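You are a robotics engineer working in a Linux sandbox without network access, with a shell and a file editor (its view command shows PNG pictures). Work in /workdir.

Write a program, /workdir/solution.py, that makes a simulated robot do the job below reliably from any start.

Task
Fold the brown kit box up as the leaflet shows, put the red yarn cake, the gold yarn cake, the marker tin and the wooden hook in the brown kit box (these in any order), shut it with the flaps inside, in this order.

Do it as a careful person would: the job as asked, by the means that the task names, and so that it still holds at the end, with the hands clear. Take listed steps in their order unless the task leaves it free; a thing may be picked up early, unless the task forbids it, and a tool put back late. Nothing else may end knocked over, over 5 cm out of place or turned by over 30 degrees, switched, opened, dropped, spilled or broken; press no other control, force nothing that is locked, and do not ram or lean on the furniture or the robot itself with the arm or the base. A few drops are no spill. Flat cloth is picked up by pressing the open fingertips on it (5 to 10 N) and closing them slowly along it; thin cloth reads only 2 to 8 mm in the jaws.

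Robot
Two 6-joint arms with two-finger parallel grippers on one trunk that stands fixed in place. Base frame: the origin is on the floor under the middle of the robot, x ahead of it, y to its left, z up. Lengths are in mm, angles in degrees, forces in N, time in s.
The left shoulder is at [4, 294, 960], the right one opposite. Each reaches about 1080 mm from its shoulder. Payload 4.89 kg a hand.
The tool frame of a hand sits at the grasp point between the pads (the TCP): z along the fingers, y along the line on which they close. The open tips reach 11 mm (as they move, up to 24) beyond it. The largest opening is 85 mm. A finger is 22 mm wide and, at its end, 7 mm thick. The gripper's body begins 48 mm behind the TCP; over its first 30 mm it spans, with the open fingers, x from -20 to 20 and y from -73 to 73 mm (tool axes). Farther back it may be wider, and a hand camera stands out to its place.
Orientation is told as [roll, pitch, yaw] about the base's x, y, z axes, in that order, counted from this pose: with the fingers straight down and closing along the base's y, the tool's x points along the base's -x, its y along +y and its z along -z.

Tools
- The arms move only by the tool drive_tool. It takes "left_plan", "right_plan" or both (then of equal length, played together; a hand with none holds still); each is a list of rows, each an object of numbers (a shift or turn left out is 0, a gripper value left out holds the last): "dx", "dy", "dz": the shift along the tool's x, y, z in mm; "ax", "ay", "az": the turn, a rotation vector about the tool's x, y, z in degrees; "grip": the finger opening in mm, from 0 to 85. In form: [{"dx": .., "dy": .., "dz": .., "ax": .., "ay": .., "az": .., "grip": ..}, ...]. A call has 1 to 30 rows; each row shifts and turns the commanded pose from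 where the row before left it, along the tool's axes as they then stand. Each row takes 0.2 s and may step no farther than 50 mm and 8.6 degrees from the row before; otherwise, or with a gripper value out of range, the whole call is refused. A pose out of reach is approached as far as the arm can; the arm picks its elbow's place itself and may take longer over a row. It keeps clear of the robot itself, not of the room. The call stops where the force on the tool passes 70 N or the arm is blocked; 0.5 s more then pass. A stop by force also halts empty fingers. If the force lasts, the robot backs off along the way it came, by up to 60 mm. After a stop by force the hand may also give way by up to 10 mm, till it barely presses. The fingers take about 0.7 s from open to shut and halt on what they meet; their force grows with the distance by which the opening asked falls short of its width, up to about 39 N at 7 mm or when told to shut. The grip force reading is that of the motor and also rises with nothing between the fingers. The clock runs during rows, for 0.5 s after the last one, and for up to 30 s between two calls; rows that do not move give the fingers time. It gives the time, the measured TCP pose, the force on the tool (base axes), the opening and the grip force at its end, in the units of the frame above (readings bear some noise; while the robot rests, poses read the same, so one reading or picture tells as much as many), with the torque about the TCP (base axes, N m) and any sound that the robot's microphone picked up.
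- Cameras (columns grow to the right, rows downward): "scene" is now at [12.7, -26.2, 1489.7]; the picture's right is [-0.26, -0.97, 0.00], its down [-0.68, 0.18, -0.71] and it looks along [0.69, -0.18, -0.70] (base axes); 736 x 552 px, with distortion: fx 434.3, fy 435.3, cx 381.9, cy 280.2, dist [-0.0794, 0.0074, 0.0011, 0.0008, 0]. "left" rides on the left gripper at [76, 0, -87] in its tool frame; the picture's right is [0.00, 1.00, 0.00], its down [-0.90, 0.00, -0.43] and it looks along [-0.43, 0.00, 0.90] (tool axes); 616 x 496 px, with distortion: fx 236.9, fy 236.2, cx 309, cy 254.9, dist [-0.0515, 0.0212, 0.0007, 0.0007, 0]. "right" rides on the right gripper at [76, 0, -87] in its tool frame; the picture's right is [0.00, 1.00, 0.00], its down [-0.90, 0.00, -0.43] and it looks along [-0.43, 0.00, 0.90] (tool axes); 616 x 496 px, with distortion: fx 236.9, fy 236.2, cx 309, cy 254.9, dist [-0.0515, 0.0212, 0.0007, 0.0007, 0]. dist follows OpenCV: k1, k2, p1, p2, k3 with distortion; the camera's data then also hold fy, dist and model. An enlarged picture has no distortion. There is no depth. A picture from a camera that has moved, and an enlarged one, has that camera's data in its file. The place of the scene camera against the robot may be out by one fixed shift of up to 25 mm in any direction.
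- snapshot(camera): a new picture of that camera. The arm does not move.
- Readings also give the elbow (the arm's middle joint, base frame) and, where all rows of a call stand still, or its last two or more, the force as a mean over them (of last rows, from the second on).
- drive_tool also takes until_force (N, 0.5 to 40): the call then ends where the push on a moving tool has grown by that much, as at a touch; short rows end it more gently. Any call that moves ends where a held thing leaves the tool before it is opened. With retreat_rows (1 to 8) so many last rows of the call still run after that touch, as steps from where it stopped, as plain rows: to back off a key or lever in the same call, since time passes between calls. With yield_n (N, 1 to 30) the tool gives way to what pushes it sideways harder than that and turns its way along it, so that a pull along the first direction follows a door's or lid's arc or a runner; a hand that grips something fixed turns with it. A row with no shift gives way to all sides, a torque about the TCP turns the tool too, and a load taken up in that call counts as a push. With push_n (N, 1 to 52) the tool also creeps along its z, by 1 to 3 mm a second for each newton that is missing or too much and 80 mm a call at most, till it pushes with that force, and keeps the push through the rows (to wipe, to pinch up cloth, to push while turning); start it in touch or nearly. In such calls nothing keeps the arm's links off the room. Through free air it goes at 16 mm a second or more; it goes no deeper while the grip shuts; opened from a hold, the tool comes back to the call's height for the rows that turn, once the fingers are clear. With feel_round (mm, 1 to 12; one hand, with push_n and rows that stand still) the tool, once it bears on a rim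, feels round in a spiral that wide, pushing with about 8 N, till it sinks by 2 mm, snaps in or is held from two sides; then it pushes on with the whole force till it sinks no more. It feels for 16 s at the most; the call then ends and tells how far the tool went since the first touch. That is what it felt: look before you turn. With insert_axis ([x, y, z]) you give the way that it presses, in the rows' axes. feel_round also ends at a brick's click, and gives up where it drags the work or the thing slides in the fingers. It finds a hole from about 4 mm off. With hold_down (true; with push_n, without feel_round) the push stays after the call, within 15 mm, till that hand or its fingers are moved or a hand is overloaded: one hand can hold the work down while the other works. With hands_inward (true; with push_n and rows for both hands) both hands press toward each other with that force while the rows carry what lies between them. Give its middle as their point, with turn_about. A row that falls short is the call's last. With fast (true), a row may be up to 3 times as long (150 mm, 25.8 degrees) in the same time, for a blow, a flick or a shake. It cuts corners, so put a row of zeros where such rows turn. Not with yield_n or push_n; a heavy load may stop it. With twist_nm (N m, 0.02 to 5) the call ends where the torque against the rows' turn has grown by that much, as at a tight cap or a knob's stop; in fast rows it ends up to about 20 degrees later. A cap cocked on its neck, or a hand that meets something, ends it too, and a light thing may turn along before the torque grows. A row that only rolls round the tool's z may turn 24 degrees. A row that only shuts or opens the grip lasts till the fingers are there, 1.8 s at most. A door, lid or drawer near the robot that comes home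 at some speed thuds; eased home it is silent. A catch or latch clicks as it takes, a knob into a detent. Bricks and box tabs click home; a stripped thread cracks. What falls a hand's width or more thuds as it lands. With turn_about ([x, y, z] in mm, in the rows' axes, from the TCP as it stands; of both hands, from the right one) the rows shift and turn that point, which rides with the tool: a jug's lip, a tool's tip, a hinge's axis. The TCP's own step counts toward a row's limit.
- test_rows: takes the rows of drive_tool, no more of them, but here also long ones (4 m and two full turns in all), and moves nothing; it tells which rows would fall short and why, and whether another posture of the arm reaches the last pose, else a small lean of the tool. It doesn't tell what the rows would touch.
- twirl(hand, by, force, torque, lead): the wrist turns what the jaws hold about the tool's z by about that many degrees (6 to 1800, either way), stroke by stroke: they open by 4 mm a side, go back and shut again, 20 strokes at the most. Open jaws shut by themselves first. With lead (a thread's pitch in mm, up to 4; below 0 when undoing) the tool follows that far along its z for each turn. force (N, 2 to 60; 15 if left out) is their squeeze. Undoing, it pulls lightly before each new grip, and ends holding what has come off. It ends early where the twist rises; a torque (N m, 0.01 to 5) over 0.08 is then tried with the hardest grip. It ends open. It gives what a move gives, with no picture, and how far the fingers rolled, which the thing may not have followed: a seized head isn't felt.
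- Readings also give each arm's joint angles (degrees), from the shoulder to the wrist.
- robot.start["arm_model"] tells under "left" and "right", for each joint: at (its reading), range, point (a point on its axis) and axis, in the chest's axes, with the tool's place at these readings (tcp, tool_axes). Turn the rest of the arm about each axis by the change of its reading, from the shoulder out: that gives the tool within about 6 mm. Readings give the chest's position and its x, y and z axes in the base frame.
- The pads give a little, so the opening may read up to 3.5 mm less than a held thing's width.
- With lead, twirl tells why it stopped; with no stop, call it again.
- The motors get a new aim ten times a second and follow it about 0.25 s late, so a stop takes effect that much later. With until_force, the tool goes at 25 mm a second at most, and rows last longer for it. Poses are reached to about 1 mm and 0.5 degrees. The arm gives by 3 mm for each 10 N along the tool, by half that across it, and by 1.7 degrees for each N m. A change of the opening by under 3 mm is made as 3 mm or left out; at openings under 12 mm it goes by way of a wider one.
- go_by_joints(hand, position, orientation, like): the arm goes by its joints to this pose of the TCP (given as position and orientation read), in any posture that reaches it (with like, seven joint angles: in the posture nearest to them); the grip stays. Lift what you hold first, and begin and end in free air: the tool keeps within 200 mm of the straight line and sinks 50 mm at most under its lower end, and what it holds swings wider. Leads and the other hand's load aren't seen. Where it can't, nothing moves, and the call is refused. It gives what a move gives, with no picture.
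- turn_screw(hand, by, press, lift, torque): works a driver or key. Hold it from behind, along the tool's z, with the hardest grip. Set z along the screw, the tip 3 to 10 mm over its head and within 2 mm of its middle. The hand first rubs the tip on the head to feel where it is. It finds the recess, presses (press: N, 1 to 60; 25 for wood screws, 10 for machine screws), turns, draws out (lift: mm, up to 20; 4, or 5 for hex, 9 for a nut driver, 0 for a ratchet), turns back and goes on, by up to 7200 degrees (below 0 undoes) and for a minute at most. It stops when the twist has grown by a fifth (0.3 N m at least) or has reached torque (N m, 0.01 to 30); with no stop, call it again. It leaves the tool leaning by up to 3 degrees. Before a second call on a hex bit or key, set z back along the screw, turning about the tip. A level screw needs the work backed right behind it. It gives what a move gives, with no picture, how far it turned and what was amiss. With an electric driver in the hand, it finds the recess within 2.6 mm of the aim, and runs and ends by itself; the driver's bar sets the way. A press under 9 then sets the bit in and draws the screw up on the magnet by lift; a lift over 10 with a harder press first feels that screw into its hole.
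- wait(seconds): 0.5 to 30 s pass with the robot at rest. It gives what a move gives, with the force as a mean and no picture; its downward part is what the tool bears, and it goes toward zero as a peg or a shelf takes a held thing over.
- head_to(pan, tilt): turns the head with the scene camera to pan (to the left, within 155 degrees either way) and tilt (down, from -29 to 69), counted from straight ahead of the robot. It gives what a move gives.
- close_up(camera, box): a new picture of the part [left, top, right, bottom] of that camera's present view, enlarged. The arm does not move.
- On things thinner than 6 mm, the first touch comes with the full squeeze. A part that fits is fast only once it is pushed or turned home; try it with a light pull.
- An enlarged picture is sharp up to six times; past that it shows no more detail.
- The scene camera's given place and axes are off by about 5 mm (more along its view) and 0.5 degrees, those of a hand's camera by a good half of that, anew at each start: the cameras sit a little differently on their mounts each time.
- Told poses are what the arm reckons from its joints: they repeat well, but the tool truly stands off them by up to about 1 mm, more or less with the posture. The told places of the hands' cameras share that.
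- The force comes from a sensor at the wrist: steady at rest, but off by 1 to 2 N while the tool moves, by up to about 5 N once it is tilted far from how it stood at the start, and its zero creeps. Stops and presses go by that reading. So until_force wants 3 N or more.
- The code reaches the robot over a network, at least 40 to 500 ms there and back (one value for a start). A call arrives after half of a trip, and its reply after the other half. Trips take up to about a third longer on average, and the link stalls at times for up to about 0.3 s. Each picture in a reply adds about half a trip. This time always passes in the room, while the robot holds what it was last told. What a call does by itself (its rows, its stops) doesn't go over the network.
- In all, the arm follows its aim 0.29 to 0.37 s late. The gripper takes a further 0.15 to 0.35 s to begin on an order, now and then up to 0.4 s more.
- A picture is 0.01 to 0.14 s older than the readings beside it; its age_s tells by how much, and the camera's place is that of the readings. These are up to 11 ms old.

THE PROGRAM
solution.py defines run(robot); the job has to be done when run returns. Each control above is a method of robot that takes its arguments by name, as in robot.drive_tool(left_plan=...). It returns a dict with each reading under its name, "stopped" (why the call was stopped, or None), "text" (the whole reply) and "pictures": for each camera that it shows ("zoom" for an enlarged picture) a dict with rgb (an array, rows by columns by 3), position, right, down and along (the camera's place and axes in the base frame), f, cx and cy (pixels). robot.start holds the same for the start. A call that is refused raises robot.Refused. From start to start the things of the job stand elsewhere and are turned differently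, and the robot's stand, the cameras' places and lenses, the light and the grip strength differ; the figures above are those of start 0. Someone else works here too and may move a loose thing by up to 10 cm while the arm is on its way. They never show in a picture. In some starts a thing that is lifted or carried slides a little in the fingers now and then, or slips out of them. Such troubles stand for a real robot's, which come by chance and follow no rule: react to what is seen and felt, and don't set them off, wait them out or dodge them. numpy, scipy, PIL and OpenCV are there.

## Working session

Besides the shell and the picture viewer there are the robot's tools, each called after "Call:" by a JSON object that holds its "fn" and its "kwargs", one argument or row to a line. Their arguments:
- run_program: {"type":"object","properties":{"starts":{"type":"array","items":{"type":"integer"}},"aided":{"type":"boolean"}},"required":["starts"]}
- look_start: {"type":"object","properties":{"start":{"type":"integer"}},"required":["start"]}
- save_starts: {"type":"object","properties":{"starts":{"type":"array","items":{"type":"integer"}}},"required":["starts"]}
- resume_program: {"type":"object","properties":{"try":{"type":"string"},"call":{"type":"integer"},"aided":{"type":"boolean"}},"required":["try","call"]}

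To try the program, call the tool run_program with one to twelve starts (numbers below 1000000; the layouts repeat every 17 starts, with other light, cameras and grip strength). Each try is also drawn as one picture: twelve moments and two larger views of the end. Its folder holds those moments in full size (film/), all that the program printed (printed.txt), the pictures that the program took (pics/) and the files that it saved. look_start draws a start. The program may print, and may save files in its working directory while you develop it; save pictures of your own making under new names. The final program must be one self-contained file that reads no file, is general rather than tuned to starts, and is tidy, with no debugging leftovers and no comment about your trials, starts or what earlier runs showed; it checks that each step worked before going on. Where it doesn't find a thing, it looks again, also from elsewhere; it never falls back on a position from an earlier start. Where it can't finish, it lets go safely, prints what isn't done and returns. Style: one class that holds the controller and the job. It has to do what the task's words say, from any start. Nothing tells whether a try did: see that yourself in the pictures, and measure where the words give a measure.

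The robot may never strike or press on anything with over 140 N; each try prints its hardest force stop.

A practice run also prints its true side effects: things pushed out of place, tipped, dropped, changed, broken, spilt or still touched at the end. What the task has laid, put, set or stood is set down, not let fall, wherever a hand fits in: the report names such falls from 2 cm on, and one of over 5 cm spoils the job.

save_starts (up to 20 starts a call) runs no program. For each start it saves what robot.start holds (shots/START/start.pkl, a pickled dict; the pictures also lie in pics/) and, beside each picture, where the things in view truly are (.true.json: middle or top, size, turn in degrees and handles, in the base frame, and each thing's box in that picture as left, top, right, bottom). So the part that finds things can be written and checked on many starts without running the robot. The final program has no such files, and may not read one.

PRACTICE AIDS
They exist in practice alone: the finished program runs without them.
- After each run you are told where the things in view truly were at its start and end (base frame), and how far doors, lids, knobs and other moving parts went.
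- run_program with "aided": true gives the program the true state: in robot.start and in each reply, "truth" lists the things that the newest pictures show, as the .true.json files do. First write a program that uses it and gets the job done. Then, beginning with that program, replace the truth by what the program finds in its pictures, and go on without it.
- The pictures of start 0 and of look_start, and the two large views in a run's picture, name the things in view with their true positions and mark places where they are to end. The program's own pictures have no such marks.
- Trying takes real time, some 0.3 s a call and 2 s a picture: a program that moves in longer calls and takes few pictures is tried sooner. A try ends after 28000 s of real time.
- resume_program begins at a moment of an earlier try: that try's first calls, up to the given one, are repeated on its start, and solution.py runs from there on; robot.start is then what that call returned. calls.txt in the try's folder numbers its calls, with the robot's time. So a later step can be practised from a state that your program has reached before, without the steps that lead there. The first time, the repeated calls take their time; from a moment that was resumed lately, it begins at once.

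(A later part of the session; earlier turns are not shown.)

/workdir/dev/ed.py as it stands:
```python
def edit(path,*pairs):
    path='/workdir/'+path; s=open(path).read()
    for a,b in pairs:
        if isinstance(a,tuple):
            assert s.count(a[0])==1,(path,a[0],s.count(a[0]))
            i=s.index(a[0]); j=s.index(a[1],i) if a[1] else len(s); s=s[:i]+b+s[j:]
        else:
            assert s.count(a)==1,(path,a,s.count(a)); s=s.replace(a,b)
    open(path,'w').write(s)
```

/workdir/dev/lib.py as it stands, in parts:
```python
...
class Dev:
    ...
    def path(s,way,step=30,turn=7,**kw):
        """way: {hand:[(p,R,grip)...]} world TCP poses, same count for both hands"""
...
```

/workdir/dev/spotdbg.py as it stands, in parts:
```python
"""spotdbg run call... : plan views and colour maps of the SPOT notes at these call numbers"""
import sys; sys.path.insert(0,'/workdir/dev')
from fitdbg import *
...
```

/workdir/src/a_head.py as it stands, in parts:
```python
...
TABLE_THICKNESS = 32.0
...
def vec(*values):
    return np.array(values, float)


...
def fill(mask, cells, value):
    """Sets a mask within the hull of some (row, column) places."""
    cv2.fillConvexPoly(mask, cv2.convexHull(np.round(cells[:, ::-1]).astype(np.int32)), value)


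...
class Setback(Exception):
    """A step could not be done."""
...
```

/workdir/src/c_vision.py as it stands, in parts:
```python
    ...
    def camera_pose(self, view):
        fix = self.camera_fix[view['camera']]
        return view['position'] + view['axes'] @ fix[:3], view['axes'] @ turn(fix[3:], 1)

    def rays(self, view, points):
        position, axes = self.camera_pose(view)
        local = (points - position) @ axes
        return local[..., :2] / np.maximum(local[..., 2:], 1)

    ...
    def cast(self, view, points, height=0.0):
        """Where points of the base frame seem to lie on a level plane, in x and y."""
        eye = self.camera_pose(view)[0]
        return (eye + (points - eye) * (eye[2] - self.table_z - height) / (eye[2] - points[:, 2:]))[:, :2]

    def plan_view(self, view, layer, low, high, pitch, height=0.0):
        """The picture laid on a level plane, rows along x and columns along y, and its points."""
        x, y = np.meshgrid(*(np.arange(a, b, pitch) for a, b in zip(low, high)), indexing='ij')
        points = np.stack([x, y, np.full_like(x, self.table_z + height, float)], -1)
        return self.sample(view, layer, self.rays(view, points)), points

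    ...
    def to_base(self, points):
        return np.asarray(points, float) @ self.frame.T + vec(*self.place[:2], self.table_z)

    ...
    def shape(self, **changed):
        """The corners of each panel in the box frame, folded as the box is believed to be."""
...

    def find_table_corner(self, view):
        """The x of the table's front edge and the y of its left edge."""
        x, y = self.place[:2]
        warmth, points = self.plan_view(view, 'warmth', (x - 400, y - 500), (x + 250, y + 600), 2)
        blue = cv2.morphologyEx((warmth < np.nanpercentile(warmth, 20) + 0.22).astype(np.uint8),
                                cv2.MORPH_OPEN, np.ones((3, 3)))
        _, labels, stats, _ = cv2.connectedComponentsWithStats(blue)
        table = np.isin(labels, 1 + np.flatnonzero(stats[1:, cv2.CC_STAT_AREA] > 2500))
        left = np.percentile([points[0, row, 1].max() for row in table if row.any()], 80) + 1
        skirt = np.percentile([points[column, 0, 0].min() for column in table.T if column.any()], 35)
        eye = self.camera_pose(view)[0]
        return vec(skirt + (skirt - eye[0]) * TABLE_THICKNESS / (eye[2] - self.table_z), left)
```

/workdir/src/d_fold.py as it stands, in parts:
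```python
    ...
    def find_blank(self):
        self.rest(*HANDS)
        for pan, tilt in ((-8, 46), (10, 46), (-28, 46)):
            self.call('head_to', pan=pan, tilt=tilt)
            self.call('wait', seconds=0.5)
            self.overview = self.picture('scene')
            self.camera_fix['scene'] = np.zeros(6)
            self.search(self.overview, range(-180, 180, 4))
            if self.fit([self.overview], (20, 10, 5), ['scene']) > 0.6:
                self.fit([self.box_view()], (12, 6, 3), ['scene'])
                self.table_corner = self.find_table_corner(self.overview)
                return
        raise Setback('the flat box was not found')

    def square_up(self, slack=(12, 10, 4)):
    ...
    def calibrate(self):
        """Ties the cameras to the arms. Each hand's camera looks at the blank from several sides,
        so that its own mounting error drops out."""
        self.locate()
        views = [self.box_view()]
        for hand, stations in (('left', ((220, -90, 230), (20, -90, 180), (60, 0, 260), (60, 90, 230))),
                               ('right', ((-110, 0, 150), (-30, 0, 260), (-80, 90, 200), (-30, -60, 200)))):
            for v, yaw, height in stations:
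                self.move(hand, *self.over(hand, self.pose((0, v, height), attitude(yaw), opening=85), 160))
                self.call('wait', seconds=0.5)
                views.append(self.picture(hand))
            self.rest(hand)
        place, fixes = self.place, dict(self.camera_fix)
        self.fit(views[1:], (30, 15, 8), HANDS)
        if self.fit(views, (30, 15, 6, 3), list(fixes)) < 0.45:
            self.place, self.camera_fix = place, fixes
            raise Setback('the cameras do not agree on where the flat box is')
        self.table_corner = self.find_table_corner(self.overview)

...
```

Call:
{"fn": "resume_program", "kwargs": {
  "try": "054_start6",
  "call": 306,
  "aided": true
}}

```text
start 6: the program ran to its end; ended at 1012 s after 172 calls; force stops 0; side effects: none; picture: runs/055_start6/film.png
truly, at the start (base frame, mm): brown kit box middle [768.0, -53.0, 741.0], turned -4.0 degrees; yarn cake middle [612.0, -308.0, 756.0], turned -72.0 degrees; brown kit box inside top [768.0, -51.0, 743.0], turned -4.0 degrees; yarn cake middle [903.0, -375.0, 756.0], turned 109.0 degrees; marker tin middle [777.0, -304.0, 749.0], turned -22.0 degrees; wooden hook middle [745.0, -465.0, 748.0], turned 100.0 degrees; brown kit box left back ear middle [653.0, 56.0, 741.0], turned to 0.0 degrees (shut 90.0, open 0.0); brown kit box left side middle [646.0, -45.0, 741.0], turned to 0.0 degrees (shut 90.0, open 0.0); brown kit box left lid wing middle [669.0, 156.0, 741.0], turned to 0.0 degrees (shut 90.0, open 0.0); brown kit box back wall middle [774.0, 49.0, 741.0], turned to -0.0 degrees (shut 90.0, open 0.0); brown kit box left front ear middle [639.0, -147.0, 741.0], turned to -0.0 degrees (shut 90.0, open 0.0); brown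 kit box lid middle [780.0, 146.0, 741.0], turned to 0.0 degrees (shut 90.0, open 0.0); brown kit box inner wall middle [758.0, -212.0, 741.0], turned to -0.0 degrees (shut 90.0, open 0.0); brown kit box lid flap middle [786.0, 238.0, 741.0], turned to 0.0 degrees (shut 90.0, open 0.0); brown kit box front wall middle [761.0, -155.0, 741.0], turned to -0.0 degrees (shut 90.0, open 0.0); crown band middle [686.0, -745.0, 774.0], turned -90.0 degrees
truly, at the end (base frame, mm): brown kit box middle [672.0, 55.0, 741.0], turned -1.0 degrees; brown kit box inside top [672.0, 57.0, 743.0], turned -1.0 degrees
truly, parts that move: brown kit box left back ear turns from 90 (shut) to 0 (open) degrees: 0 at the start, 0 to 91.9 on the way, 89.5 at the end; brown kit box left side turns from 90 (shut) to 0 (open) degrees: 0 at the start, 0 to 89.7 on the way, 89.7 at the end; brown kit box left lid wing turns from 90 (shut) to 0 (open) degrees: 0 at the start, 0 to 99.1 on the way, 94.6 at the end; brown kit box back wall turns from 90 (shut) to 0 (open) degrees: -0 at the start, -0 to 90.5 on the way, 87.6 at the end; brown kit box left front ear turns from 90 (shut) to 0 (open) degrees: -0 at the start, -0 to 90.3 on the way, 89.6 at the end; brown kit box lid turns from 90 (shut) to 0 (open) degrees: 0 at the start, 0 to 93.3 on the way, 93.3 at the end; brown kit box inner wall turns from 90 (shut) to 0 (open) degrees: -0 at the start, -0 to 85.6 on the way, 85.6 at the end; brown kit box lid flap turns from 90 (shut) to 0 (open) degrees: 0 at the start, 0 to 107.1 on the way, 86.4 at the end
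red setback: test drop
gold setback: test drop
marker setback: test drop
The box is folded, packed and shut.
```

```bash
cd /workdir && ./pr 55_6 | cut -c1-160 | grep -E "SETBACK|put<pack|pick<pack|grip<|SPOT right|push<draw|let_go<" | head -70
```

```text
 SPOT right red yarn cake [613.2 -307.1] box[-55. -366.5] h11 err[1.2 0.9]
 SPOT right red yarn cake [613.4 -306.9] box[-54.8 -366.4] h-1 err[1.4 1.1]
317 pick<pack R[-55.2 -366.8 16.6] F[0.8 0.5 1.] g69
318 grip<pick R[-55.2 -366.7 12.1] F[0.8 0.7 0.9] g47
326 grip<carry R[-13.5 -40.2 87.1] F[-0.1 0.2 0.8] g62 cake[-16. -38. 19.]y-73
SETBACK test drop
 SPOT right red yarn cake [658.2 19.6] box[-13.2 -39.6] h-29 err[2.2 -1.4]
 SPOT right red yarn cake [656.3 26.7] box[-15.3 -32.5] h6 err[0.3 5.7]
 SPOT right red yarn cake [656.3 25.6] box[-15.2 -33.6] h17 err[0.3 4.6]
342 pick<pack R[-15.3 -32.5 17.5] F[0.3 1.2 1.1] g60
343 grip<pick R[-15.2 -32.5 15.3] F[0.4 0.8 1.1] g47
346 put<pack R[-55.8 -6.2 15.4] F[0.4 1. 1.4] g47 STOP touch cake[-64. -5. 19.]y-163
347 grip<let_go R[-55.8 -6.2 17.1] F[0.1 1.3 1.] g57
348 let_go<put R[-55.8 -6.4 87.] F[-0. 0.3 0.6] g57
 SPOT right red yarn cake [607.9 54.2] box[-63.9 -5.5] h12 err[-0.1 -0.8]
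 SPOT right gold yarn cake [903.6 -375.1] box[235.8 -432.] h2 err[0.6 -0.1]
 SPOT right gold yarn cake [904.4 -375.1] box[236.6 -431.9] h-2 err[1.4 -0.1]
361 pick<pack R[235.7 -431.8 16.8] F[0.3 0.6 1.4] g69
362 grip<pick R[235.7 -431.8 12.] F[0.2 0.7 1.3] g47
370 grip<carry R[15.3 -29.2 87.7] F[-0. 0.5 1.1] g62 cake[-64. -5. 19.]y-163 cake[14. -28. 19.]y110
SETBACK test drop
 SPOT right gold yarn cake [687.5 30.4] box[15.9 -28.5] h-16 err[2.5 -0.6]
 SPOT right gold yarn cake [686.8 26.4] box[15.2 -32.6] h-80 err[1.8 -4.6]
382 pick<pack R[15.8 -28.8 17.] F[-0. 1.1 1.4] g60 cake[-64. -5. 19.]y-163 cake[13. -28. 19.]y110
383 grip<pick R[15.9 -28.8 14.6] F[0.1 1.1 1.4] g47 cake[-64. -5. 19.]y-163 cake[15. -27. 19.]y111
386 put<pack R[56.8 -5.7 14.7] F[0.2 0.7 2.5] g47 STOP touch cake[-64. -5. 19.]y-163 cake[56. -5. 19.]y-175
387 grip<let_go R[56.8 -5.7 16.5] F[0.1 0.7 1.4] g57 cake[-64. -5. 19.]y-163 cake[56. -5. 19.]y-175
388 let_go<put R[56.2 -6. 86.6] F[0.4 0.7 0.8] g57 cake[-64. -5. 19.]y-163 cake[56. -5. 19.]y-175
 SPOT right gold yarn cake [731. 54.7] box[59.2 -3.9] h4 err[3. 0.7]
 SPOT right marker tin [777.9 -303.9] box[109.4 -362.] h12 err[0.9 0.1]
 SPOT right marker tin [778.5 -303.8] box[110. -361.9] h0 err[1.5 0.2]
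401 pick<pack R[109.7 -362. 7.6] F[-0.2 0.6 1.2] g64
402 grip<pick R[109.8 -362. 3.5] F[-0.1 0.9 1.1] g42
410 grip<carry R[1.3 -32.3 78.5] F[0.2 0.8 1.1] g58 cake[-64. -5. 19.]y-163 cake[56. -5. 19.]y-175 tin[-2. -31. 12.]y-25
SETBACK test drop
 SPOT right marker tin [673.9 27.4] box[2.4 -31.9] h-37 err[3.9 -0.6]
422 push<draw_off_wall R[3.5 -4.5 22.] F[0.2 -0.8 4.4] cake[-64. -5. 19.]y-163 cake[56. -5. 19.]y-175 tin[-1. -4. 12.]y-25
 SPOT right marker tin [673.9 57.5] box[2.1 -1.9] h48 err[2.9 2.5]
 SPOT right marker tin [675.2 56.8] box[3.3 -2.6] h29 err[4.2 1.8]
433 pick<pack R[2.3 -2.1 8.5] F[0.3 1.2 1.] g55 cake[-64. -5. 19.]y-163 cake[56. -5. 19.]y-175
434 grip<pick R[2.3 -2.1 6.4] F[-0.1 1.4 1.] g42 cake[-64. -5. 19.]y-163 cake[56. -5. 19.]y-175
437 put<pack R[0.3 -6.4 6.4] F[0.5 0.9 1.7] g42 STOP touch cake[-64. -5. 19.]y-163 cake[56. -5. 19.]y-175 tin[-4. -4. 12.]y-55
438 grip<let_go R[0.3 -6.5 8.] F[0.2 1.1 0.8] g52 cake[-64. -5. 19.]y-163 cake[56. -5. 19.]y-175
439 let_go<put R[0.5 -6.4 78.4] F[-0. 0.9 0.5] g52 cake[-64. -5. 19.]y-163 cake[56. -5. 19.]y-175
 SPOT right marker tin [670.6 54.4] box[-1.2 -5.] h4 err[2.6 -0.6]
```

```bash
cd /workdir && ./mk
```

```text
(no output)
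```

Call:
{"fn": "run_program", "kwargs": {
  "starts": [9,10,11,12,13,15],
  "aided": true
}}

```text
start 9: the program ran to its end; ended at 960 s after 440 calls; force stops 0; side effects: none; picture: runs/056_start9/film.png
truly, at the start (base frame, mm): brown kit box middle [692.0, -36.0, 741.0], turned -10.0 degrees; yarn cake middle [713.0, -415.0, 756.0], turned -119.0 degrees; brown kit box inside top [692.0, -34.0, 743.0], turned -10.0 degrees; yarn cake middle [812.0, -242.0, 756.0], turned 148.0 degrees; marker tin middle [637.0, -366.0, 749.0], turned 102.0 degrees; wooden hook middle [847.0, -337.0, 748.0], turned 157.0 degrees; crown band middle [686.0, -645.0, 774.0], turned -90.0 degrees; brown kit box left side middle [572.0, -15.0, 741.0], turned to 0.0 degrees (shut 90.0, open 0.0); brown kit box left back ear middle [590.0, 86.0, 741.0], turned to 0.0 degrees (shut 90.0, open 0.0); brown kit box left front ear middle [554.0, -116.0, 741.0], turned to -0.0 degrees (shut 90.0, open 0.0); brown kit box inner wall middle [664.0, -193.0, 741.0], turned to -0.0 degrees (shut 90.0, open 0.0); tall spike middle [837.0, -603.0, 780.0], turned -180.0 degrees; brown kit box back wall middle [710.0, 65.0, 741.0], turned to -0.0 degrees (shut 90.0, open 0.0); brown kit box left lid wing middle [618.0, 183.0, 741.0], turned to 0.0 degrees (shut 90.0, open 0.0); brown kit box wall top middle [669.0, -165.0, 741.0], turned to -0.0 degrees (shut 90.0, open 0.0); brown kit box front wall middle [674.0, -137.0, 741.0], turned to -0.0 degrees (shut 90.0, open 0.0)
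truly, at the end (base frame, mm): brown kit box middle [668.0, 155.0, 741.0], turned -1.0 degrees; brown kit box inside top [668.0, 157.0, 743.0], turned -1.0 degrees; brown kit box left back ear middle [601.0, 229.0, 767.0], turned to 90.3 degrees (shut 90.0, open 0.0); brown kit box left lid wing middle [580.0, 160.0, 772.0], turned to 99.2 degrees (shut 90.0, open 0.0); brown kit box back wall middle [669.0, 233.0, 767.0], turned to 87.7 degrees (shut 90.0, open 0.0); brown kit box left side middle [572.0, 156.0, 767.0], turned to 89.5 degrees (shut 90.0, open 0.0); crown band middle [686.0, -645.0, 774.0], turned -90.0 degrees
truly, parts that move: brown kit box left side turns from 90 (shut) to 0 (open) degrees: 0 at the start, -0.1 to 142.1 on the way, 89.5 at the end; brown kit box left back ear turns from 90 (shut) to 0 (open) degrees: 0 at the start, -16.2 to 162.7 on the way, 90.3 at the end; brown kit box left front ear turns from 90 (shut) to 0 (open) degrees: -0 at the start, -16.3 to 162.2 on the way, 89.6 at the end; brown kit box inner wall turns from 90 (shut) to 0 (open) degrees: -0 at the start, -0 to 109.5 on the way, 87.1 at the end; brown kit box back wall turns from 90 (shut) to 0 (open) degrees: -0 at the start, -0.5 to 90.5 on the way, 87.7 at the end; brown kit box left lid wing turns from 90 (shut) to 0 (open) degrees: 0 at the start, 0 to 172 on the way, 99.2 at the end; brown kit box wall top turns from 90 (shut) to 0 (open) degrees: -0 at the start, -0.1 to 98.8 on the way, 92.1 at the end; brown kit box front wall turns from 90 (shut) to 0 (open) degrees: -0 at the start, -0.2 to 92.1 on the way, 89.4 at the end
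red setback: the red yarn cake was not between the fingers
The box is folded, packed and shut.

start 10: the program ran to its end; ended at 835 s after 448 calls; force stops 0; side effects: none; picture: runs/056_start10/film.png
truly, at the start (base frame, mm): brown kit box middle [673.0, 12.0, 741.0], turned -8.0 degrees; yarn cake middle [874.0, -339.0, 756.0], turned 108.0 degrees; brown kit box inside top [674.0, 13.0, 743.0], turned -8.0 degrees; yarn cake middle [804.0, -201.0, 756.0], turned -22.0 degrees; marker tin middle [633.0, -292.0, 749.0], turned -176.0 degrees; wooden hook middle [724.0, -377.0, 748.0], turned -65.0 degrees; brown kit box back wall middle [687.0, 113.0, 741.0], turned to -0.0 degrees (shut 90.0, open 0.0); brown kit box left back ear middle [567.0, 129.0, 741.0], turned to 0.0 degrees (shut 90.0, open 0.0); brown kit box left side middle [552.0, 29.0, 741.0], turned to -0.0 degrees (shut 90.0, open 0.0); brown kit box lid middle [701.0, 209.0, 741.0], turned to 0.0 degrees (shut 90.0, open 0.0); brown kit box left lid wing middle [591.0, 228.0, 741.0], turned to 0.0 degrees (shut 90.0, open 0.0); brown kit box right back ear middle [808.0, 96.0, 741.0], turned to 0.0 degrees (shut 90.0, open 0.0); brown kit box front wall middle [659.0, -90.0, 741.0], turned to -0.0 degrees (shut 90.0, open 0.0); brown kit box right side middle [794.0, -5.0, 741.0], turned to 0.0 degrees (shut 90.0, open 0.0); brown kit box left front ear middle [538.0, -73.0, 741.0], turned to -0.0 degrees (shut 90.0, open 0.0); brown kit box wall top middle [655.0, -118.0, 741.0], turned to -0.0 degrees (shut 90.0, open 0.0)
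truly, at the end (base frame, mm): brown kit box middle [669.0, 155.0, 741.0], turned -1.0 degrees; brown kit box inside top [669.0, 157.0, 743.0], turned -1.0 degrees; brown kit box left back ear middle [602.0, 230.0, 767.0], turned to 89.4 degrees (shut 90.0, open 0.0); brown kit box left lid wing middle [580.0, 161.0, 772.0], turned to 98.7 degrees (shut 90.0, open 0.0); brown kit box back wall middle [670.0, 233.0, 767.0], turned to 87.6 degrees (shut 90.0, open 0.0); brown kit box left side middle [573.0, 157.0, 767.0], turned to 89.6 degrees (shut 90.0, open 0.0); crown band middle [686.0, -645.0, 774.0], turned -90.0 degrees
truly, parts that move: brown kit box back wall turns from 90 (shut) to 0 (open) degrees: -0 at the start, -0.7 to 90.5 on the way, 87.6 at the end; brown kit box left back ear turns from 90 (shut) to 0 (open) degrees: 0 at the start, -15.8 to 162.4 on the way, 89.4 at the end; brown kit box left side turns from 90 (shut) to 0 (open) degrees: -0 at the start, -0 to 141.9 on the way, 89.6 at the end; brown kit box lid turns from 90 (shut) to 0 (open) degrees: 0 at the start, -0.2 to 93.6 on the way, 93.6 at the end; brown kit box left lid wing turns from 90 (shut) to 0 (open) degrees: 0 at the start, 0 to 172 on the way, 98.7 at the end; brown kit box right back ear turns from 90 (shut) to 0 (open) degrees: 0 at the start, -13.7 to 162.7 on the way, 89.4 at the end; brown kit box front wall turns from 90 (shut) to 0 (open) degrees: -0 at the start, -0 to 92.1 on the way, 89.4 at the end; brown kit box right side turns from 90 (shut) to 0 (open) degrees: 0 at the start, 0 to 141.2 on the way, 89.6 at the end
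fold_sides setback: the far side did not come up
The box is folded, packed and shut.

start 11: the program ran to its end; ended at 166 s after 93 calls; force stops 0; side effects: kit box on the floor; picture: runs/056_start11/film.png
truly, at the start (base frame, mm): brown kit box middle [776.0, 46.0, 741.0], turned 7.0 degrees; yarn cake middle [719.0, -202.0, 756.0], turned -92.0 degrees; brown kit box inside top [776.0, 48.0, 743.0], turned 7.0 degrees; yarn cake middle [793.0, -227.0, 756.0], turned -127.0 degrees; marker tin middle [876.0, -491.0, 749.0], turned 177.0 degrees; wooden hook middle [711.0, -445.0, 748.0], turned 95.0 degrees; brown kit box left back ear middle [643.0, 133.0, 741.0], turned to 0.0 degrees (shut 90.0, open 0.0); brown kit box left side middle [655.0, 32.0, 741.0], turned to 0.0 degrees (shut 90.0, open 0.0); brown kit box left lid wing middle [641.0, 234.0, 741.0], turned to 0.0 degrees (shut 90.0, open 0.0); brown kit box left front ear middle [668.0, -70.0, 741.0], turned to -0.0 degrees (shut 90.0, open 0.0); brown kit box back wall middle [764.0, 148.0, 741.0], turned to -0.0 degrees (shut 90.0, open 0.0); brown kit box lid middle [752.0, 244.0, 741.0], turned to 0.0 degrees (shut 90.0, open 0.0); crown band middle [736.0, -695.0, 774.0], turned -90.0 degrees; brown kit box front wall middle [789.0, -55.0, 741.0], turned to -0.0 degrees (shut 90.0, open 0.0); brown kit box wall top middle [792.0, -84.0, 741.0], turned to -0.0 degrees (shut 90.0, open 0.0); brown kit box inner wall middle [796.0, -112.0, 741.0], turned to -0.0 degrees (shut 90.0, open 0.0)
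truly, at the end (base frame, mm): brown kit box middle [420.0, 240.0, 2.0], turned 176.0 degrees; yarn cake middle [719.0, -202.0, 756.0], turned -92.0 degrees; brown kit box inside top [420.0, 241.0, 0.0], turned 176.0 degrees; yarn cake middle [793.0, -227.0, 756.0], turned -127.0 degrees; marker tin middle [876.0, -491.0, 749.0], turned 177.0 degrees; wooden hook middle [711.0, -445.0, 748.0], turned 95.0 degrees
truly, parts that move: brown kit box left back ear turns from 90 (shut) to 0 (open) degrees: 0 at the start, -0.1 to 0 on the way, -0.1 at the end; brown kit box left side turns from 90 (shut) to 0 (open) degrees: 0 at the start, 0 to 0.1 on the way, 0.1 at the end; brown kit box left lid wing turns from 90 (shut) to 0 (open) degrees: 0 at the start, 0 to 0.9 on the way, 0.9 at the end; brown kit box left front ear turns from 90 (shut) to 0 (open) degrees: -0 at the start, -0 to 0.9 on the way, 0.9 at the end; brown kit box back wall turns from 90 (shut) to 0 (open) degrees: -0 at the start, -0 to -0 on the way, 0 at the end; brown kit box lid turns from 90 (shut) to 0 (open) degrees: 0 at the start, -1.6 to 0 on the way, -1.6 at the end; brown kit box front wall turns from 90 (shut) to 0 (open) degrees: -0 at the start, -0.1 to -0 on the way, -0 at the end; brown kit box wall top turns from 90 (shut) to 0 (open) degrees: -0 at the start, -0 to 1.3 on the way, 0.9 at the end
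fold_sides setback: the box cannot be seen clearly
fold_sides setback: the box cannot be seen clearly
fold_sides setback: the box cannot be seen clearly
fold_sides setback: the box cannot be seen clearly
fold_sides setback: the box cannot be seen clearly
fold_sides setback: the box cannot be seen clearly
Stopped, as the box cannot be seen clearly. Not done: fold the sides up; fold the back ears in; fold the front ears in; roll and lock the front wall; crease the flap and the wings; raise the back wall and the lid; put the wooden hook in; put the red yarn cake in; put the gold yarn cake in; put the marker tin in; shut the lid with the flaps inside.

start 12: the program ran to its end; ended at 178 s after 95 calls; force stops 0; side effects: kit box on the floor; picture: runs/056_start12/film.png
truly, at the start (base frame, mm): brown kit box middle [756.0, 13.0, 741.0], turned -10.0 degrees; yarn cake middle [779.0, -251.0, 756.0], turned 60.0 degrees; brown kit box inside top [756.0, 14.0, 743.0], turned -10.0 degrees; yarn cake middle [670.0, -338.0, 756.0], turned 162.0 degrees; marker tin middle [662.0, -424.0, 749.0], turned 80.0 degrees; wooden hook middle [894.0, -479.0, 748.0], turned -16.0 degrees; brown kit box left side middle [635.0, 34.0, 741.0], turned to 0.0 degrees (shut 90.0, open 0.0); brown kit box left front ear middle [618.0, -67.0, 741.0], turned to -0.0 degrees (shut 90.0, open 0.0); brown kit box left back ear middle [653.0, 134.0, 741.0], turned to 0.0 degrees (shut 90.0, open 0.0); brown kit box front wall middle [738.0, -88.0, 741.0], turned to -0.0 degrees (shut 90.0, open 0.0); brown kit box wall top middle [733.0, -117.0, 741.0], turned to -0.0 degrees (shut 90.0, open 0.0); brown kit box inner wall middle [728.0, -145.0, 741.0], turned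 to -0.0 degrees (shut 90.0, open 0.0); brown kit box back wall middle [773.0, 113.0, 741.0], turned to -0.0 degrees (shut 90.0, open 0.0); brown kit box left lid wing middle [680.0, 231.0, 741.0], turned to 0.0 degrees (shut 90.0, open 0.0); crown band middle [736.0, -695.0, 774.0], turned -90.0 degrees; brown kit box lid middle [790.0, 209.0, 741.0], turned to 0.0 degrees (shut 90.0, open 0.0)
truly, at the end (base frame, mm): brown kit box middle [361.0, 298.0, 2.0], turned -157.0 degrees; yarn cake middle [779.0, -251.0, 756.0], turned 60.0 degrees; brown kit box inside top [361.0, 299.0, 0.0], turned -157.0 degrees; yarn cake middle [670.0, -338.0, 756.0], turned 162.0 degrees; marker tin middle [662.0, -424.0, 749.0], turned 80.0 degrees; wooden hook middle [894.0, -479.0, 748.0], turned -16.0 degrees
truly, parts that move: brown kit box left side turns from 90 (shut) to 0 (open) degrees: 0 at the start, 0 to 0.2 on the way, 0.2 at the end; brown kit box left front ear turns from 90 (shut) to 0 (open) degrees: -0 at the start, -0 to 0.3 on the way, 0.3 at the end; brown kit box left back ear turns from 90 (shut) to 0 (open) degrees: 0 at the start, 0 to 0.1 on the way, 0.1 at the end; brown kit box front wall turns from 90 (shut) to 0 (open) degrees: -0 at the start, -0.2 to -0 on the way, -0.2 at the end; brown kit box wall top turns from 90 (shut) to 0 (open) degrees: -0 at the start, -0.1 to 1 on the way, 1 at the end; brown kit box inner wall turns from 90 (shut) to 0 (open) degrees: -0 at the start, -0 to 0.2 on the way, 0.2 at the end; brown kit box back wall turns from 90 (shut) to 0 (open) degrees: -0 at the start, -2.3 to -0 on the way, -2.3 at the end; brown kit box left lid wing turns from 90 (shut) to 0 (open) degrees: 0 at the start, 0 to 0.8 on the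 way, 0.8 at the end
fold_sides setback: the box cannot be seen clearly
fold_sides setback: the box cannot be seen clearly
fold_sides setback: the box cannot be seen clearly
fold_sides setback: the box cannot be seen clearly
fold_sides setback: the box cannot be seen clearly
fold_sides setback: the box cannot be seen clearly
Stopped, as the box cannot be seen clearly. Not done: fold the sides up; fold the back ears in; fold the front ears in; roll and lock the front wall; crease the flap and the wings; raise the back wall and the lid; put the wooden hook in; put the red yarn cake in; put the gold yarn cake in; put the marker tin in; shut the lid with the flaps inside.

start 13: the program ran to its end; ended at 188 s after 108 calls; force stops 0; side effects: kit box on the floor; picture: runs/056_start13/film.png
truly, at the start (base frame, mm): brown kit box middle [708.0, -168.0, 741.0], turned 33.0 degrees; yarn cake middle [792.0, -590.0, 756.0], turned -5.0 degrees; brown kit box inside top [707.0, -167.0, 743.0], turned 33.0 degrees; yarn cake middle [784.0, -448.0, 756.0], turned -37.0 degrees; marker tin middle [618.0, -437.0, 749.0], turned -84.0 degrees; wooden hook middle [845.0, -463.0, 748.0], turned 87.0 degrees; brown kit box lid middle [600.0, -1.0, 741.0], turned to -0.0 degrees (shut 90.0, open 0.0); brown kit box left lid wing middle [504.0, -58.0, 741.0], turned to 0.0 degrees (shut 90.0, open 0.0); brown kit box lid flap middle [550.0, 77.0, 741.0], turned to 0.0 degrees (shut 90.0, open 0.0); brown kit box back wall middle [652.0, -82.0, 741.0], turned to -0.0 degrees (shut 90.0, open 0.0); brown kit box left back ear middle [550.0, -149.0, 741.0], turned to 0.0 degrees (shut 90.0, open 0.0); brown kit box right lid wing middle [692.0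, 62.0, 741.0], turned to 0.0 degrees (shut 90.0, open 0.0); brown kit box right back ear middle [755.0, -17.0, 741.0], turned to 0.0 degrees (shut 90.0, open 0.0); brown kit box left side middle [605.0, -234.0, 741.0], turned to 0.0 degrees (shut 90.0, open 0.0); brown kit box right side middle [810.0, -102.0, 741.0], turned to -0.0 degrees (shut 90.0, open 0.0); brown kit box front wall middle [763.0, -254.0, 741.0], turned to -0.0 degrees (shut 90.0, open 0.0)
truly, at the end (base frame, mm): brown kit box middle [779.0, 655.0, 2.0], turned -8.0 degrees; yarn cake middle [792.0, -590.0, 756.0], turned -5.0 degrees; brown kit box inside top [778.0, 654.0, 0.0], turned -8.0 degrees; yarn cake middle [784.0, -448.0, 756.0], turned -37.0 degrees; marker tin middle [618.0, -437.0, 749.0], turned -84.0 degrees; wooden hook middle [845.0, -463.0, 748.0], turned 87.0 degrees
truly, parts that move: brown kit box lid turns from 90 (shut) to 0 (open) degrees: -0 at the start, -1.7 to -0 on the way, -1.7 at the end; brown kit box left lid wing turns from 90 (shut) to 0 (open) degrees: 0 at the start, 0 to 0.6 on the way, 0.6 at the end; brown kit box lid flap turns from 90 (shut) to 0 (open) degrees: 0 at the start, 0 to 0.6 on the way, 0.6 at the end; brown kit box back wall turns from 90 (shut) to 0 (open) degrees: -0 at the start, -2.3 to -0 on the way, -2 at the end; brown kit box left back ear turns from 90 (shut) to 0 (open) degrees: 0 at the start, 0 to 0 on the way, -0 at the end; brown kit box right lid wing turns from 90 (shut) to 0 (open) degrees: 0 at the start, 0 to 1.4 on the way, 1.3 at the end; brown kit box right back ear turns from 90 (shut) to 0 (open) degrees: 0 at the start, 0 to 0 on the way, 0 at the end; brown kit box left side turns from 90 (shut) to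 0 (open) degrees: 0 at the start, 0 to 0.2 on the way, 0.2 at the end
fold_sides setback: the box cannot be seen clearly
fold_sides setback: the box cannot be seen clearly
fold_sides setback: the box cannot be seen clearly
fold_sides setback: the box cannot be seen clearly
fold_sides setback: the box cannot be seen clearly
fold_sides setback: the box cannot be seen clearly
Stopped, as the box cannot be seen clearly. Not done: fold the sides up; fold the back ears in; fold the front ears in; roll and lock the front wall; crease the flap and the wings; raise the back wall and the lid; put the wooden hook in; put the red yarn cake in; put the gold yarn cake in; put the marker tin in; shut the lid with the flaps inside.

start 15: the program ran to its end; ended at 887 s after 429 calls; force stops 0; side effects: none; picture: runs/056_start15/film.png
truly, at the start (base frame, mm): brown kit box middle [705.0, -35.0, 741.0], turned -17.0 degrees; yarn cake middle [649.0, -360.0, 756.0], turned -12.0 degrees; brown kit box inside top [705.0, -33.0, 743.0], turned -17.0 degrees; yarn cake middle [752.0, -289.0, 756.0], turned -77.0 degrees; marker tin middle [1004.0, -301.0, 749.0], turned 157.0 degrees; wooden hook middle [722.0, -495.0, 748.0], turned -149.0 degrees; brown kit box left side middle [588.0, 2.0, 741.0], turned to 0.0 degrees (shut 90.0, open 0.0); brown kit box left back ear middle [618.0, 99.0, 741.0], turned to 0.0 degrees (shut 90.0, open 0.0); brown kit box left front ear middle [557.0, -96.0, 741.0], turned to -0.0 degrees (shut 90.0, open 0.0); brown kit box back wall middle [735.0, 63.0, 741.0], turned to -0.0 degrees (shut 90.0, open 0.0); brown kit box front wall middle [674.0, -132.0, 741.0], turned to -0.0 degrees (shut 90.0, open 0.0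); brown kit box left lid wing middle [659.0, 192.0, 741.0], turned to 0.0 degrees (shut 90.0, open 0.0); brown kit box wall top middle [665.0, -160.0, 741.0], turned to -0.0 degrees (shut 90.0, open 0.0); brown kit box inner wall middle [657.0, -187.0, 741.0], turned to -0.0 degrees (shut 90.0, open 0.0); brown kit box lid middle [764.0, 156.0, 741.0], turned to 0.0 degrees (shut 90.0, open 0.0); brown kit box right side middle [821.0, -71.0, 741.0], turned to 0.0 degrees (shut 90.0, open 0.0)
truly, at the end (base frame, mm): brown kit box middle [670.0, 105.0, 741.0], turned -1.0 degrees; brown kit box inside top [670.0, 107.0, 743.0], turned -1.0 degrees; brown kit box left back ear middle [603.0, 180.0, 767.0], turned to 89.4 degrees (shut 90.0, open 0.0); crown band middle [686.0, -695.0, 774.0], turned -90.0 degrees
truly, parts that move: brown kit box left side turns from 90 (shut) to 0 (open) degrees: 0 at the start, 0 to 141.8 on the way, 89.7 at the end; brown kit box left back ear turns from 90 (shut) to 0 (open) degrees: 0 at the start, -15 to 162.9 on the way, 89.4 at the end; brown kit box left front ear turns from 90 (shut) to 0 (open) degrees: -0 at the start, -15 to 162.2 on the way, 89.6 at the end; brown kit box back wall turns from 90 (shut) to 0 (open) degrees: -0 at the start, -0.8 to 90.5 on the way, 87.5 at the end; brown kit box front wall turns from 90 (shut) to 0 (open) degrees: -0 at the start, -0.1 to 92.2 on the way, 89.5 at the end; brown kit box left lid wing turns from 90 (shut) to 0 (open) degrees: 0 at the start, 0 to 170.5 on the way, 97.8 at the end; brown kit box wall top turns from 90 (shut) to 0 (open) degrees: -0 at the start, -0.1 to 97.7 on the way, 93.6 at the end; brown kit box inner wall turns from 90 (shut) to 0 (open) degrees: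 -0 at the start, -0 to 108.1 on the way, 85.6 at the end
The box is folded, packed and shut.
```

```bash
cd /workdir; for s in 11 12 13; do echo "--- $s"; ./pr 56_$s | cut -c1-190 | grep -vE "settle<|approach<|rest<|picture<|wait|calibrate<|touch_down" | head -26; done
```

```text
--- 11
runs/056_start11
== find_blank call 0 t=0 
3 find_blank<attempt head_to
 FIT 0.96 place[780.8 64.9 7.9] moved[-4.2 -5.1 -0.1] err[4.8 18.9 0.9] scene[-0. 7.2 7.5 0.5 0.2 -0.2]
 FIT 0.99 place[780.3 63.7 7.8] moved[-0.5 -1.2 -0.] err[4.3 17.7 0.8] scene[-0. 7.8 8.1 0.5 0.2 -0.2]
== square_up call 6 t=8 
 FIT 0.99 place[780.3 63.7 7.8] moved[-0. 0. -0.] err[4.3 17.7 0.8]
16 slide_blank<square_up L[-0.5 190.5 3.1] F[-0.1 2.1 4.6] R[5.5 -150. 2.4] F[6.9 -0.7 16.3]
17 slide_blank<square_up L[-0.6 189.6 50.7] F[0.4 0.1 -1.] R[0.7 -150. 43.1] F[-0.1 -0.8 -1.]
 FIT 0.99 place[724.3 117.5 0.4] moved[1.4 -8.1 0.4] err[3.3 16.5 1.4]
29 slide_blank<square_up L[-0.3 190. 3.2] F[0.2 -1.1 3.1] R[4.5 -153.5 2.] F[3.3 -8.7 19.3]
30 slide_blank<square_up L[-0.4 189.7 50.7] F[0.3 0.2 -0.3] R[-0.1 -150.2 42.1] F[0.1 -0.4 -0.6]
 FIT 0.98 place[724.1 126.7 0.1] moved[1.1 1. 0.1] err[3.1 16.7 1.1]
== calibrate call 33 t=70 
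 FIT 0.98 place[724.1 126.7 0.1] moved[0. 0. 0.] err[3.1 16.7 1.1]
 FIT 0.71 place[721.8 110. -0.8] moved[-2.3 -16.7 -0.9] err[0.8 -0. 0.2] left[-1.7 1.6 -4.4 0.1 -0. 0.2] right[-0.3 -0.7 -6.6 0.2 -0.1 -0.]
 FIT 0.74 place[722. 109.9 -0.8] moved[0.1 -0. 0.] err[1. -0.1 0.2] scene[7.9 9.2 5.5 0.5 0.8 0.4] left[-1.7 1.7 -4.5 0.1 -0. 0.2] right[-0.3 -0.3 -6.6 0.3 -0.1 -0.]
== fold_sides call 61 t=118 
 FIT 0.99 place[722. 109.9 -0.8] moved[0.1 0. 0.] err[1. -0.1 0.2]
71 slide_blank<square_up L[151.3 126.9 -6.] F[0.5 -0. -0.6] R[148.1 -213.4 2.5] F[1. -3.4 7.] LID=-2
72 slide_blank<square_up L[-0.5 191. -6.4] F[0.8 -0.3 -0.5] R[0. -148.6 -0.2] F[0.6 -0.2 -0.5] HEARD thud, thud
73 slide_blank<square_up L[-0.6 190.8 43.4] F[0.4 0.1 -0.8] R[0.1 -148.8 50.1] F[0.5 -0. -0.4]
 FIT 0.03 place[472.4 468.9 3.4] moved[6.3 3. 3.4] err[52.4 228.9 -172.6]
 FIT 0.10 place[682.8 -495.5 -19.1] moved[2.8 4.5 0.9] err[262.8 -735.5 -195.1]
SETBACK the box cannot be seen clearly
 FIT 0.04 place[473. 466.8 3.3] moved[6.8 0.9 3.3] err[53. 226.8 -172.7]
--- 12
runs/056_start12
== find_blank call 0 t=0 
3 find_blank<attempt head_to
 FIT 0.98 place[773.6 6.7 -9.5] moved[3.6 -3.3 -1.5] err[17.6 -6.3 0.5] scene[0. -0.1 -0.1 0.3 0.2 -0.2]
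 FIT 0.99 place[772.8 6.2 -9.5] moved[-0.8 -0.6 -0.] err[16.8 -6.8 0.5] scene[-0. 0.1 0.1 0.3 0.2 -0.2]
== square_up call 6 t=9 
 FIT 0.99 place[772.8 6.2 -9.5] moved[0. -0. -0.] err[16.8 -6.8 0.5]
16 slide_blank<square_up L[5.1 190.1 2.7] F[8.4 -0.6 17.1] R[0.7 -149.2 2.5] F[0.9 -0. 7.8]
17 slide_blank<square_up L[0.5 190. 43.4] F[-0.3 -0.2 -0.5] R[0.3 -149.8 50.] F[-0.3 -0.3 -0.1]
 FIT 0.99 place[744.9 81.8 -1.9] moved[7.9 -18.3 -1.9] err[16.9 -6.2 0.1]
 FIT 0.99 place[744.9 81.9 -1.9] moved[-0.1 -3.1 2.1] err[16.9 -6.1 0.1]
31 slide_blank<square_up L[4.9 188.5 2.8] F[8. -2.6 18.2] R[0. -149.2 2.9] F[0.7 1.6 4.5]
32 slide_blank<square_up L[-0.4 189.2 43.1] F[-0.2 -0.2 -0.3] R[-0.1 -149.9 50.5] F[-0.5 -0.2 0.1]
 FIT 0.99 place[734.6 99.5 0.1] moved[-2.3 -0.6 0.1] err[16.6 -6.5 0.1]
== calibrate call 35 t=77 
 FIT 0.99 place[734.7 99.6 0.1] moved[0. 0.1 0.] err[16.7 -6.4 0.1]
 FIT 0.73 place[716.7 105.6 0.1] moved[-18. 6. -0.] err[-1.3 -0.4 0.1] left[3. -2.8 8.3 0.1 0. -0.3] right[-2.9 0.6 2.3 -0.3 0.1 -0.3]
 FIT 0.76 place[716.7 105.6 0.] moved[0. 0. -0.] err[-1.3 -0.4 0.] scene[-2.3 12.9 -12.6 0.3 0.2 -0.2] left[2.9 -2.5 8.2 0.1 0.1 -0.3] right[-2.9 0.6 2.3 -0.3 0.1 -0.2]
== fold_sides call 63 t=128 
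 FIT 0.99 place[716.7 105.7 0.] moved[-0. 0.1 0.] err[-1.3 -0.3 0.]
73 slide_blank<square_up L[156.2 126.1 1.2] F[0.2 -0.8 0.2] R[160.6 -215.1 2.4] F[3.8 -6.1 17.6] LID=-2 BW=-2
74 slide_blank<square_up L[-0.5 189.6 0.3] F[0.3 0. -0.1] R[0.5 -151. -7.2] F[0.1 -0.2 0.] HEARD thud
75 slide_blank<square_up L[-0.5 189.3 50.5] F[-0.1 -0.5 -0.3] R[0.5 -150.9 42.7] F[-0.1 -0.4 -0.6]
 FIT 0.02 place[449.6 472.8 0.1] moved[1.2 11.2 0.1] err[88.6 174.8 157.1]
 FIT 0.09 place[787.5 -627.2 11.6] moved[-2.5 -2.2 -0.4] err[426.5 -925.2 168.6]
SETBACK the box cannot be seen clearly
--- 13
runs/056_start13
== find_blank call 0 t=0 
3 find_blank<attempt head_to
 FIT 0.85 place[724.2 -156.4 33.1] moved[-15.8 3.6 1.1] err[16.2 11.6 0.1] scene[0. 0.8 0.8 -0.5 0.1 -0.1]
 FIT 0.95 place[727.3 -159.5 33.1] moved[3. -3.1 0.1] err[19.3 8.5 0.1] scene[-0. 3.5 3.7 -0.1 0.2 -0.2]
== square_up call 6 t=8 
 FIT 0.95 place[727.3 -159.5 33.1] moved[0. 0. -0.] err[19.3 8.5 0.1]
16 slide_blank<square_up L[-0.5 190.4 1.9] F[-9.2 -0.5 21.2] R[-0.2 -150.1 3.3] F[2.8 0.2 4.2]
17 slide_blank<square_up L[0.3 190.5 42.5] F[-0.1 0.2 -0.4] R[-0.3 -150.1 51.] F[-0.2 0.2 -1.3]
 FIT 0.08 place[690. 17.5 -3.6] moved[1.8 3. -3.6] err[1. 37.5 -14.6]
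 FIT 0.85 place[708.1 -11.7 11.4] moved[-1.9 -1.7 -0.6] err[19.1 8.3 0.4]
31 slide_blank<square_up L[-0.4 191.1 2.3] F[-2.5 1.6 6.2] R[5.7 -150. 3.] F[9. -1.1 16.9]
32 slide_blank<square_up L[-0.4 190.6 50.6] F[0.1 0.4 -0.7] R[0.5 -150.2 43.4] F[0.3 0.6 -0.9]
 FIT 0.79 place[681.6 20. 1.1] moved[-6.7 5.4 1.1] err[18.6 9. 0.1]
44 slide_blank<square_up L[-1. 190.5 2.] F[-9.6 2.8 22.7] R[-1.2 -150.4 3.1] F[-1.6 -0.5 6.1]
45 slide_blank<square_up L[-0.5 189.9 42.3] F[0.1 0.2 -0.9] R[-0.4 -150.3 50.6] F[0.5 1.1 -0.9]
 FIT 0.83 place[691. 12.6 -0.5] moved[2.8 -1.9 -0.5] err[19. 8.6 0.5]
== calibrate call 48 t=102 
 FIT 0.81 place[691.2 12.6 -0.5] moved[0.1 -0. -0.] err[19.2 8.6 0.5]
 FIT 0.68 place[673.1 3.7 -0.4] moved[-18.1 -8.9 0.2] err[1.1 -0.3 0.6] left[0.4 1.4 0.8 -0.1 0. -0.5] right[-0. -2.6 -0.1 0.2 -0. -0.6]
 FIT 0.69 place[673.2 3.7 -0.4] moved[0.1 0. -0.1] err[1.2 -0.3 0.6] scene[6.8 20.6 -7.8 0.1 0.5 -0.3] left[0.8 1.6 0.9 -0. -0. -0.4] right[0.1 -2.3 -0.1 0.2 -0.1 -0.6]
== fold_sides call 76 t=147 
 FIT 0.89 place[673.2 3.7 -0.4] moved[-0. -0. 0.] err[1.2 -0.3 0.6]
86 slide_blank<square_up L[2.1 156.5 -6.7] F[0.5 -0.1 -0.1] R[0.1 -183.9 3.4] F[-0.1 -2.9 8.8] LID=-2
87 slide_blank<square_up L[-0.1 190.5 -7.] F[0.5 0.2 0.1] R[0. -148.8 3.5] F[0.1 -2. 7.4]
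88 slide_blank<square_up L[-0. 190.5 42.9] F[0.1 0.4 -0.3] R[-0.1 -149.1 50.6] F[0.5 0.9 -0.5] BW=-2
```

View /workdir/runs/056_start11/film.png

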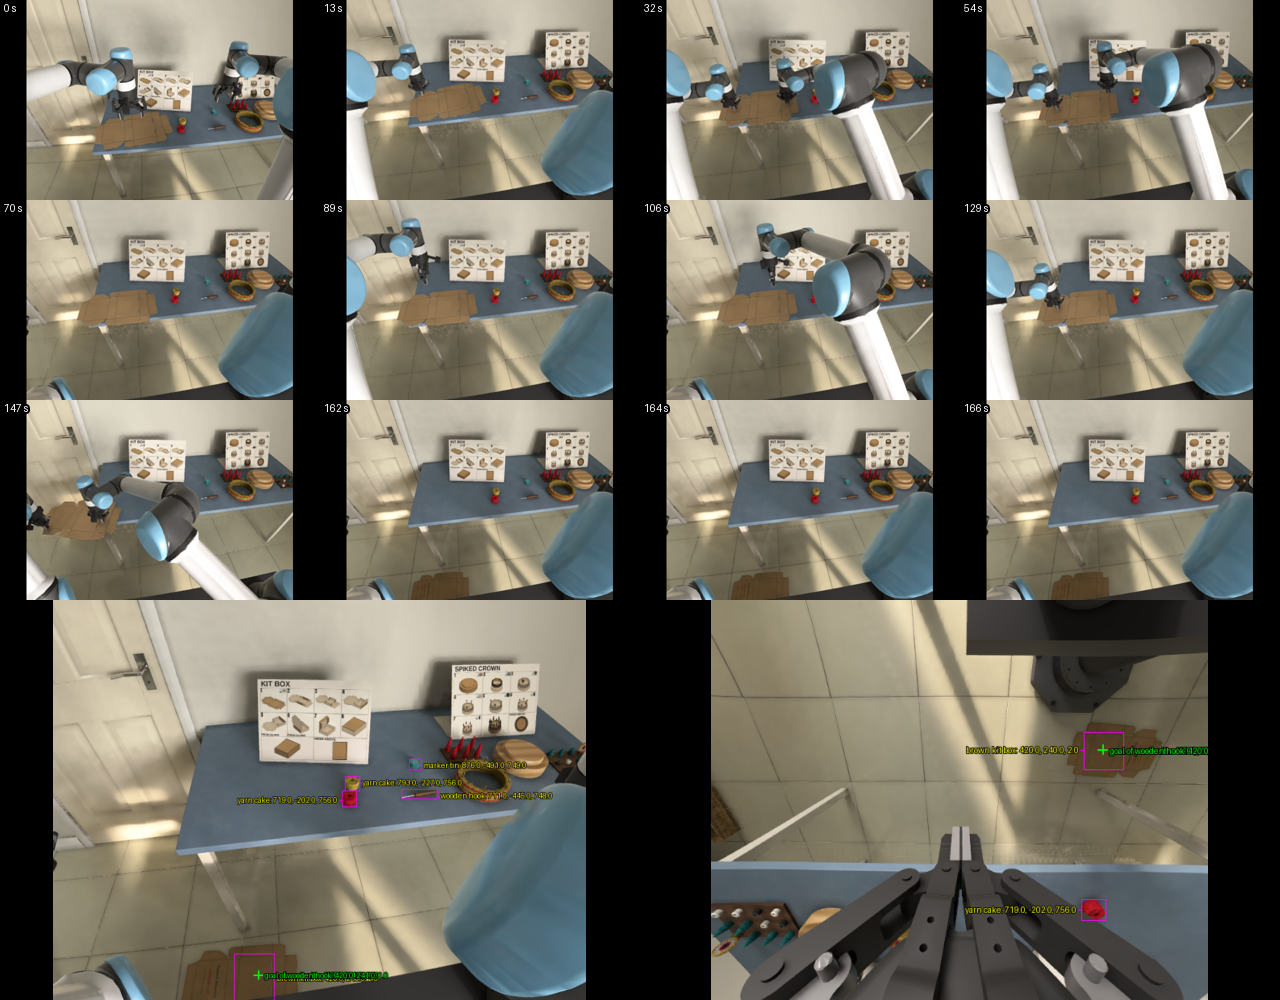

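```bash
cd /workdir && cat > /tmp/e6.py <<'EOF'
import sys; sys.path.insert(0,'/workdir/dev')
from ed import edit
edit('src/c_vision.py',
(("    def find_table_corner(",""),
'''    def find_table_corner(self, view):
        """The x of the table's front edge and the y of its left edge: the straight lines round the
        flat box along which the colour turns most from warm to cool. None if either is unclear."""
        pitch, (x, y) = 2, self.place[:2]
        warmth, points = self.plan_view(view, 'warmth', (x - 420, y - 450), (x + 300, y + 700), pitch)
        card = np.zeros(warmth.shape, np.uint8)
        for corners in self.shape().values():
            fill(card, (self.to_base(corners) - points[0, 0])[:, :2] / pitch, 1)
        warmth[cv2.dilate(card, None, iterations=6) > 0] = np.nan

        def edge(strip, places):
            steps = np.nan_to_num(np.clip(strip[:-4] - strip[4:], -0.3, 0.3)).mean(1)
            clear = steps > max(0.8 * steps.max(), 0.08)
            return np.median(places[2:-2][clear]) if clear.any() else math.nan

        xs, ys = points[:, 0, 0], points[0, :, 1]
        skirt = edge(warmth[xs < x][:, ys < y + 300], xs[xs < x])
        if math.isnan(skirt):
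            return None
        left = edge(-warmth[(xs > skirt + 30) & (xs < skirt + 400)].T[ys > y], ys[ys > y])
        eye = self.camera_pose(view)[0]
        return None if math.isnan(left) else vec(skirt + (skirt - eye[0]) * TABLE_THICKNESS / (eye[2] - self.table_z), left)

'''))
edit('src/d_fold.py',
("""                self.table_corner = self.find_table_corner(self.overview)
                return
        raise Setback('the flat box was not found')""","""                self.table_corner = self.find_table_corner(self.overview)
                if self.table_corner is not None:
                    return
        raise Setback("the flat box and the table's corner were not found")"""),
("""        place, fixes = self.place, dict(self.camera_fix)
""","""        place, fixes = self.place, dict(self.camera_fix)
        corner = self.rays(self.overview, vec(*self.table_corner, self.table_z))
"""),
("""        self.table_corner = self.find_table_corner(self.overview)

    # ---------------------------------------------------------------- folding""",
"""        eye, axes = self.camera_pose(self.overview)
        self.table_corner, = self.cast(self.overview, np.array([eye + axes @ vec(*corner, 1)]))

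    # ---------------------------------------------------------------- folding"""))
EOF
cp src/c_vision.py /tmp/c_old.py; python3 /tmp/e6.py; tail -5 src/c_vision.py
```

```text
            return None
        left = edge(-warmth[(xs > skirt + 30) & (xs < skirt + 400)].T[ys > y], ys[ys > y])
        eye = self.camera_pose(view)[0]
        return None if math.isnan(left) else vec(skirt + (skirt - eye[0]) * TABLE_THICKNESS / (eye[2] - self.table_z), left)
```

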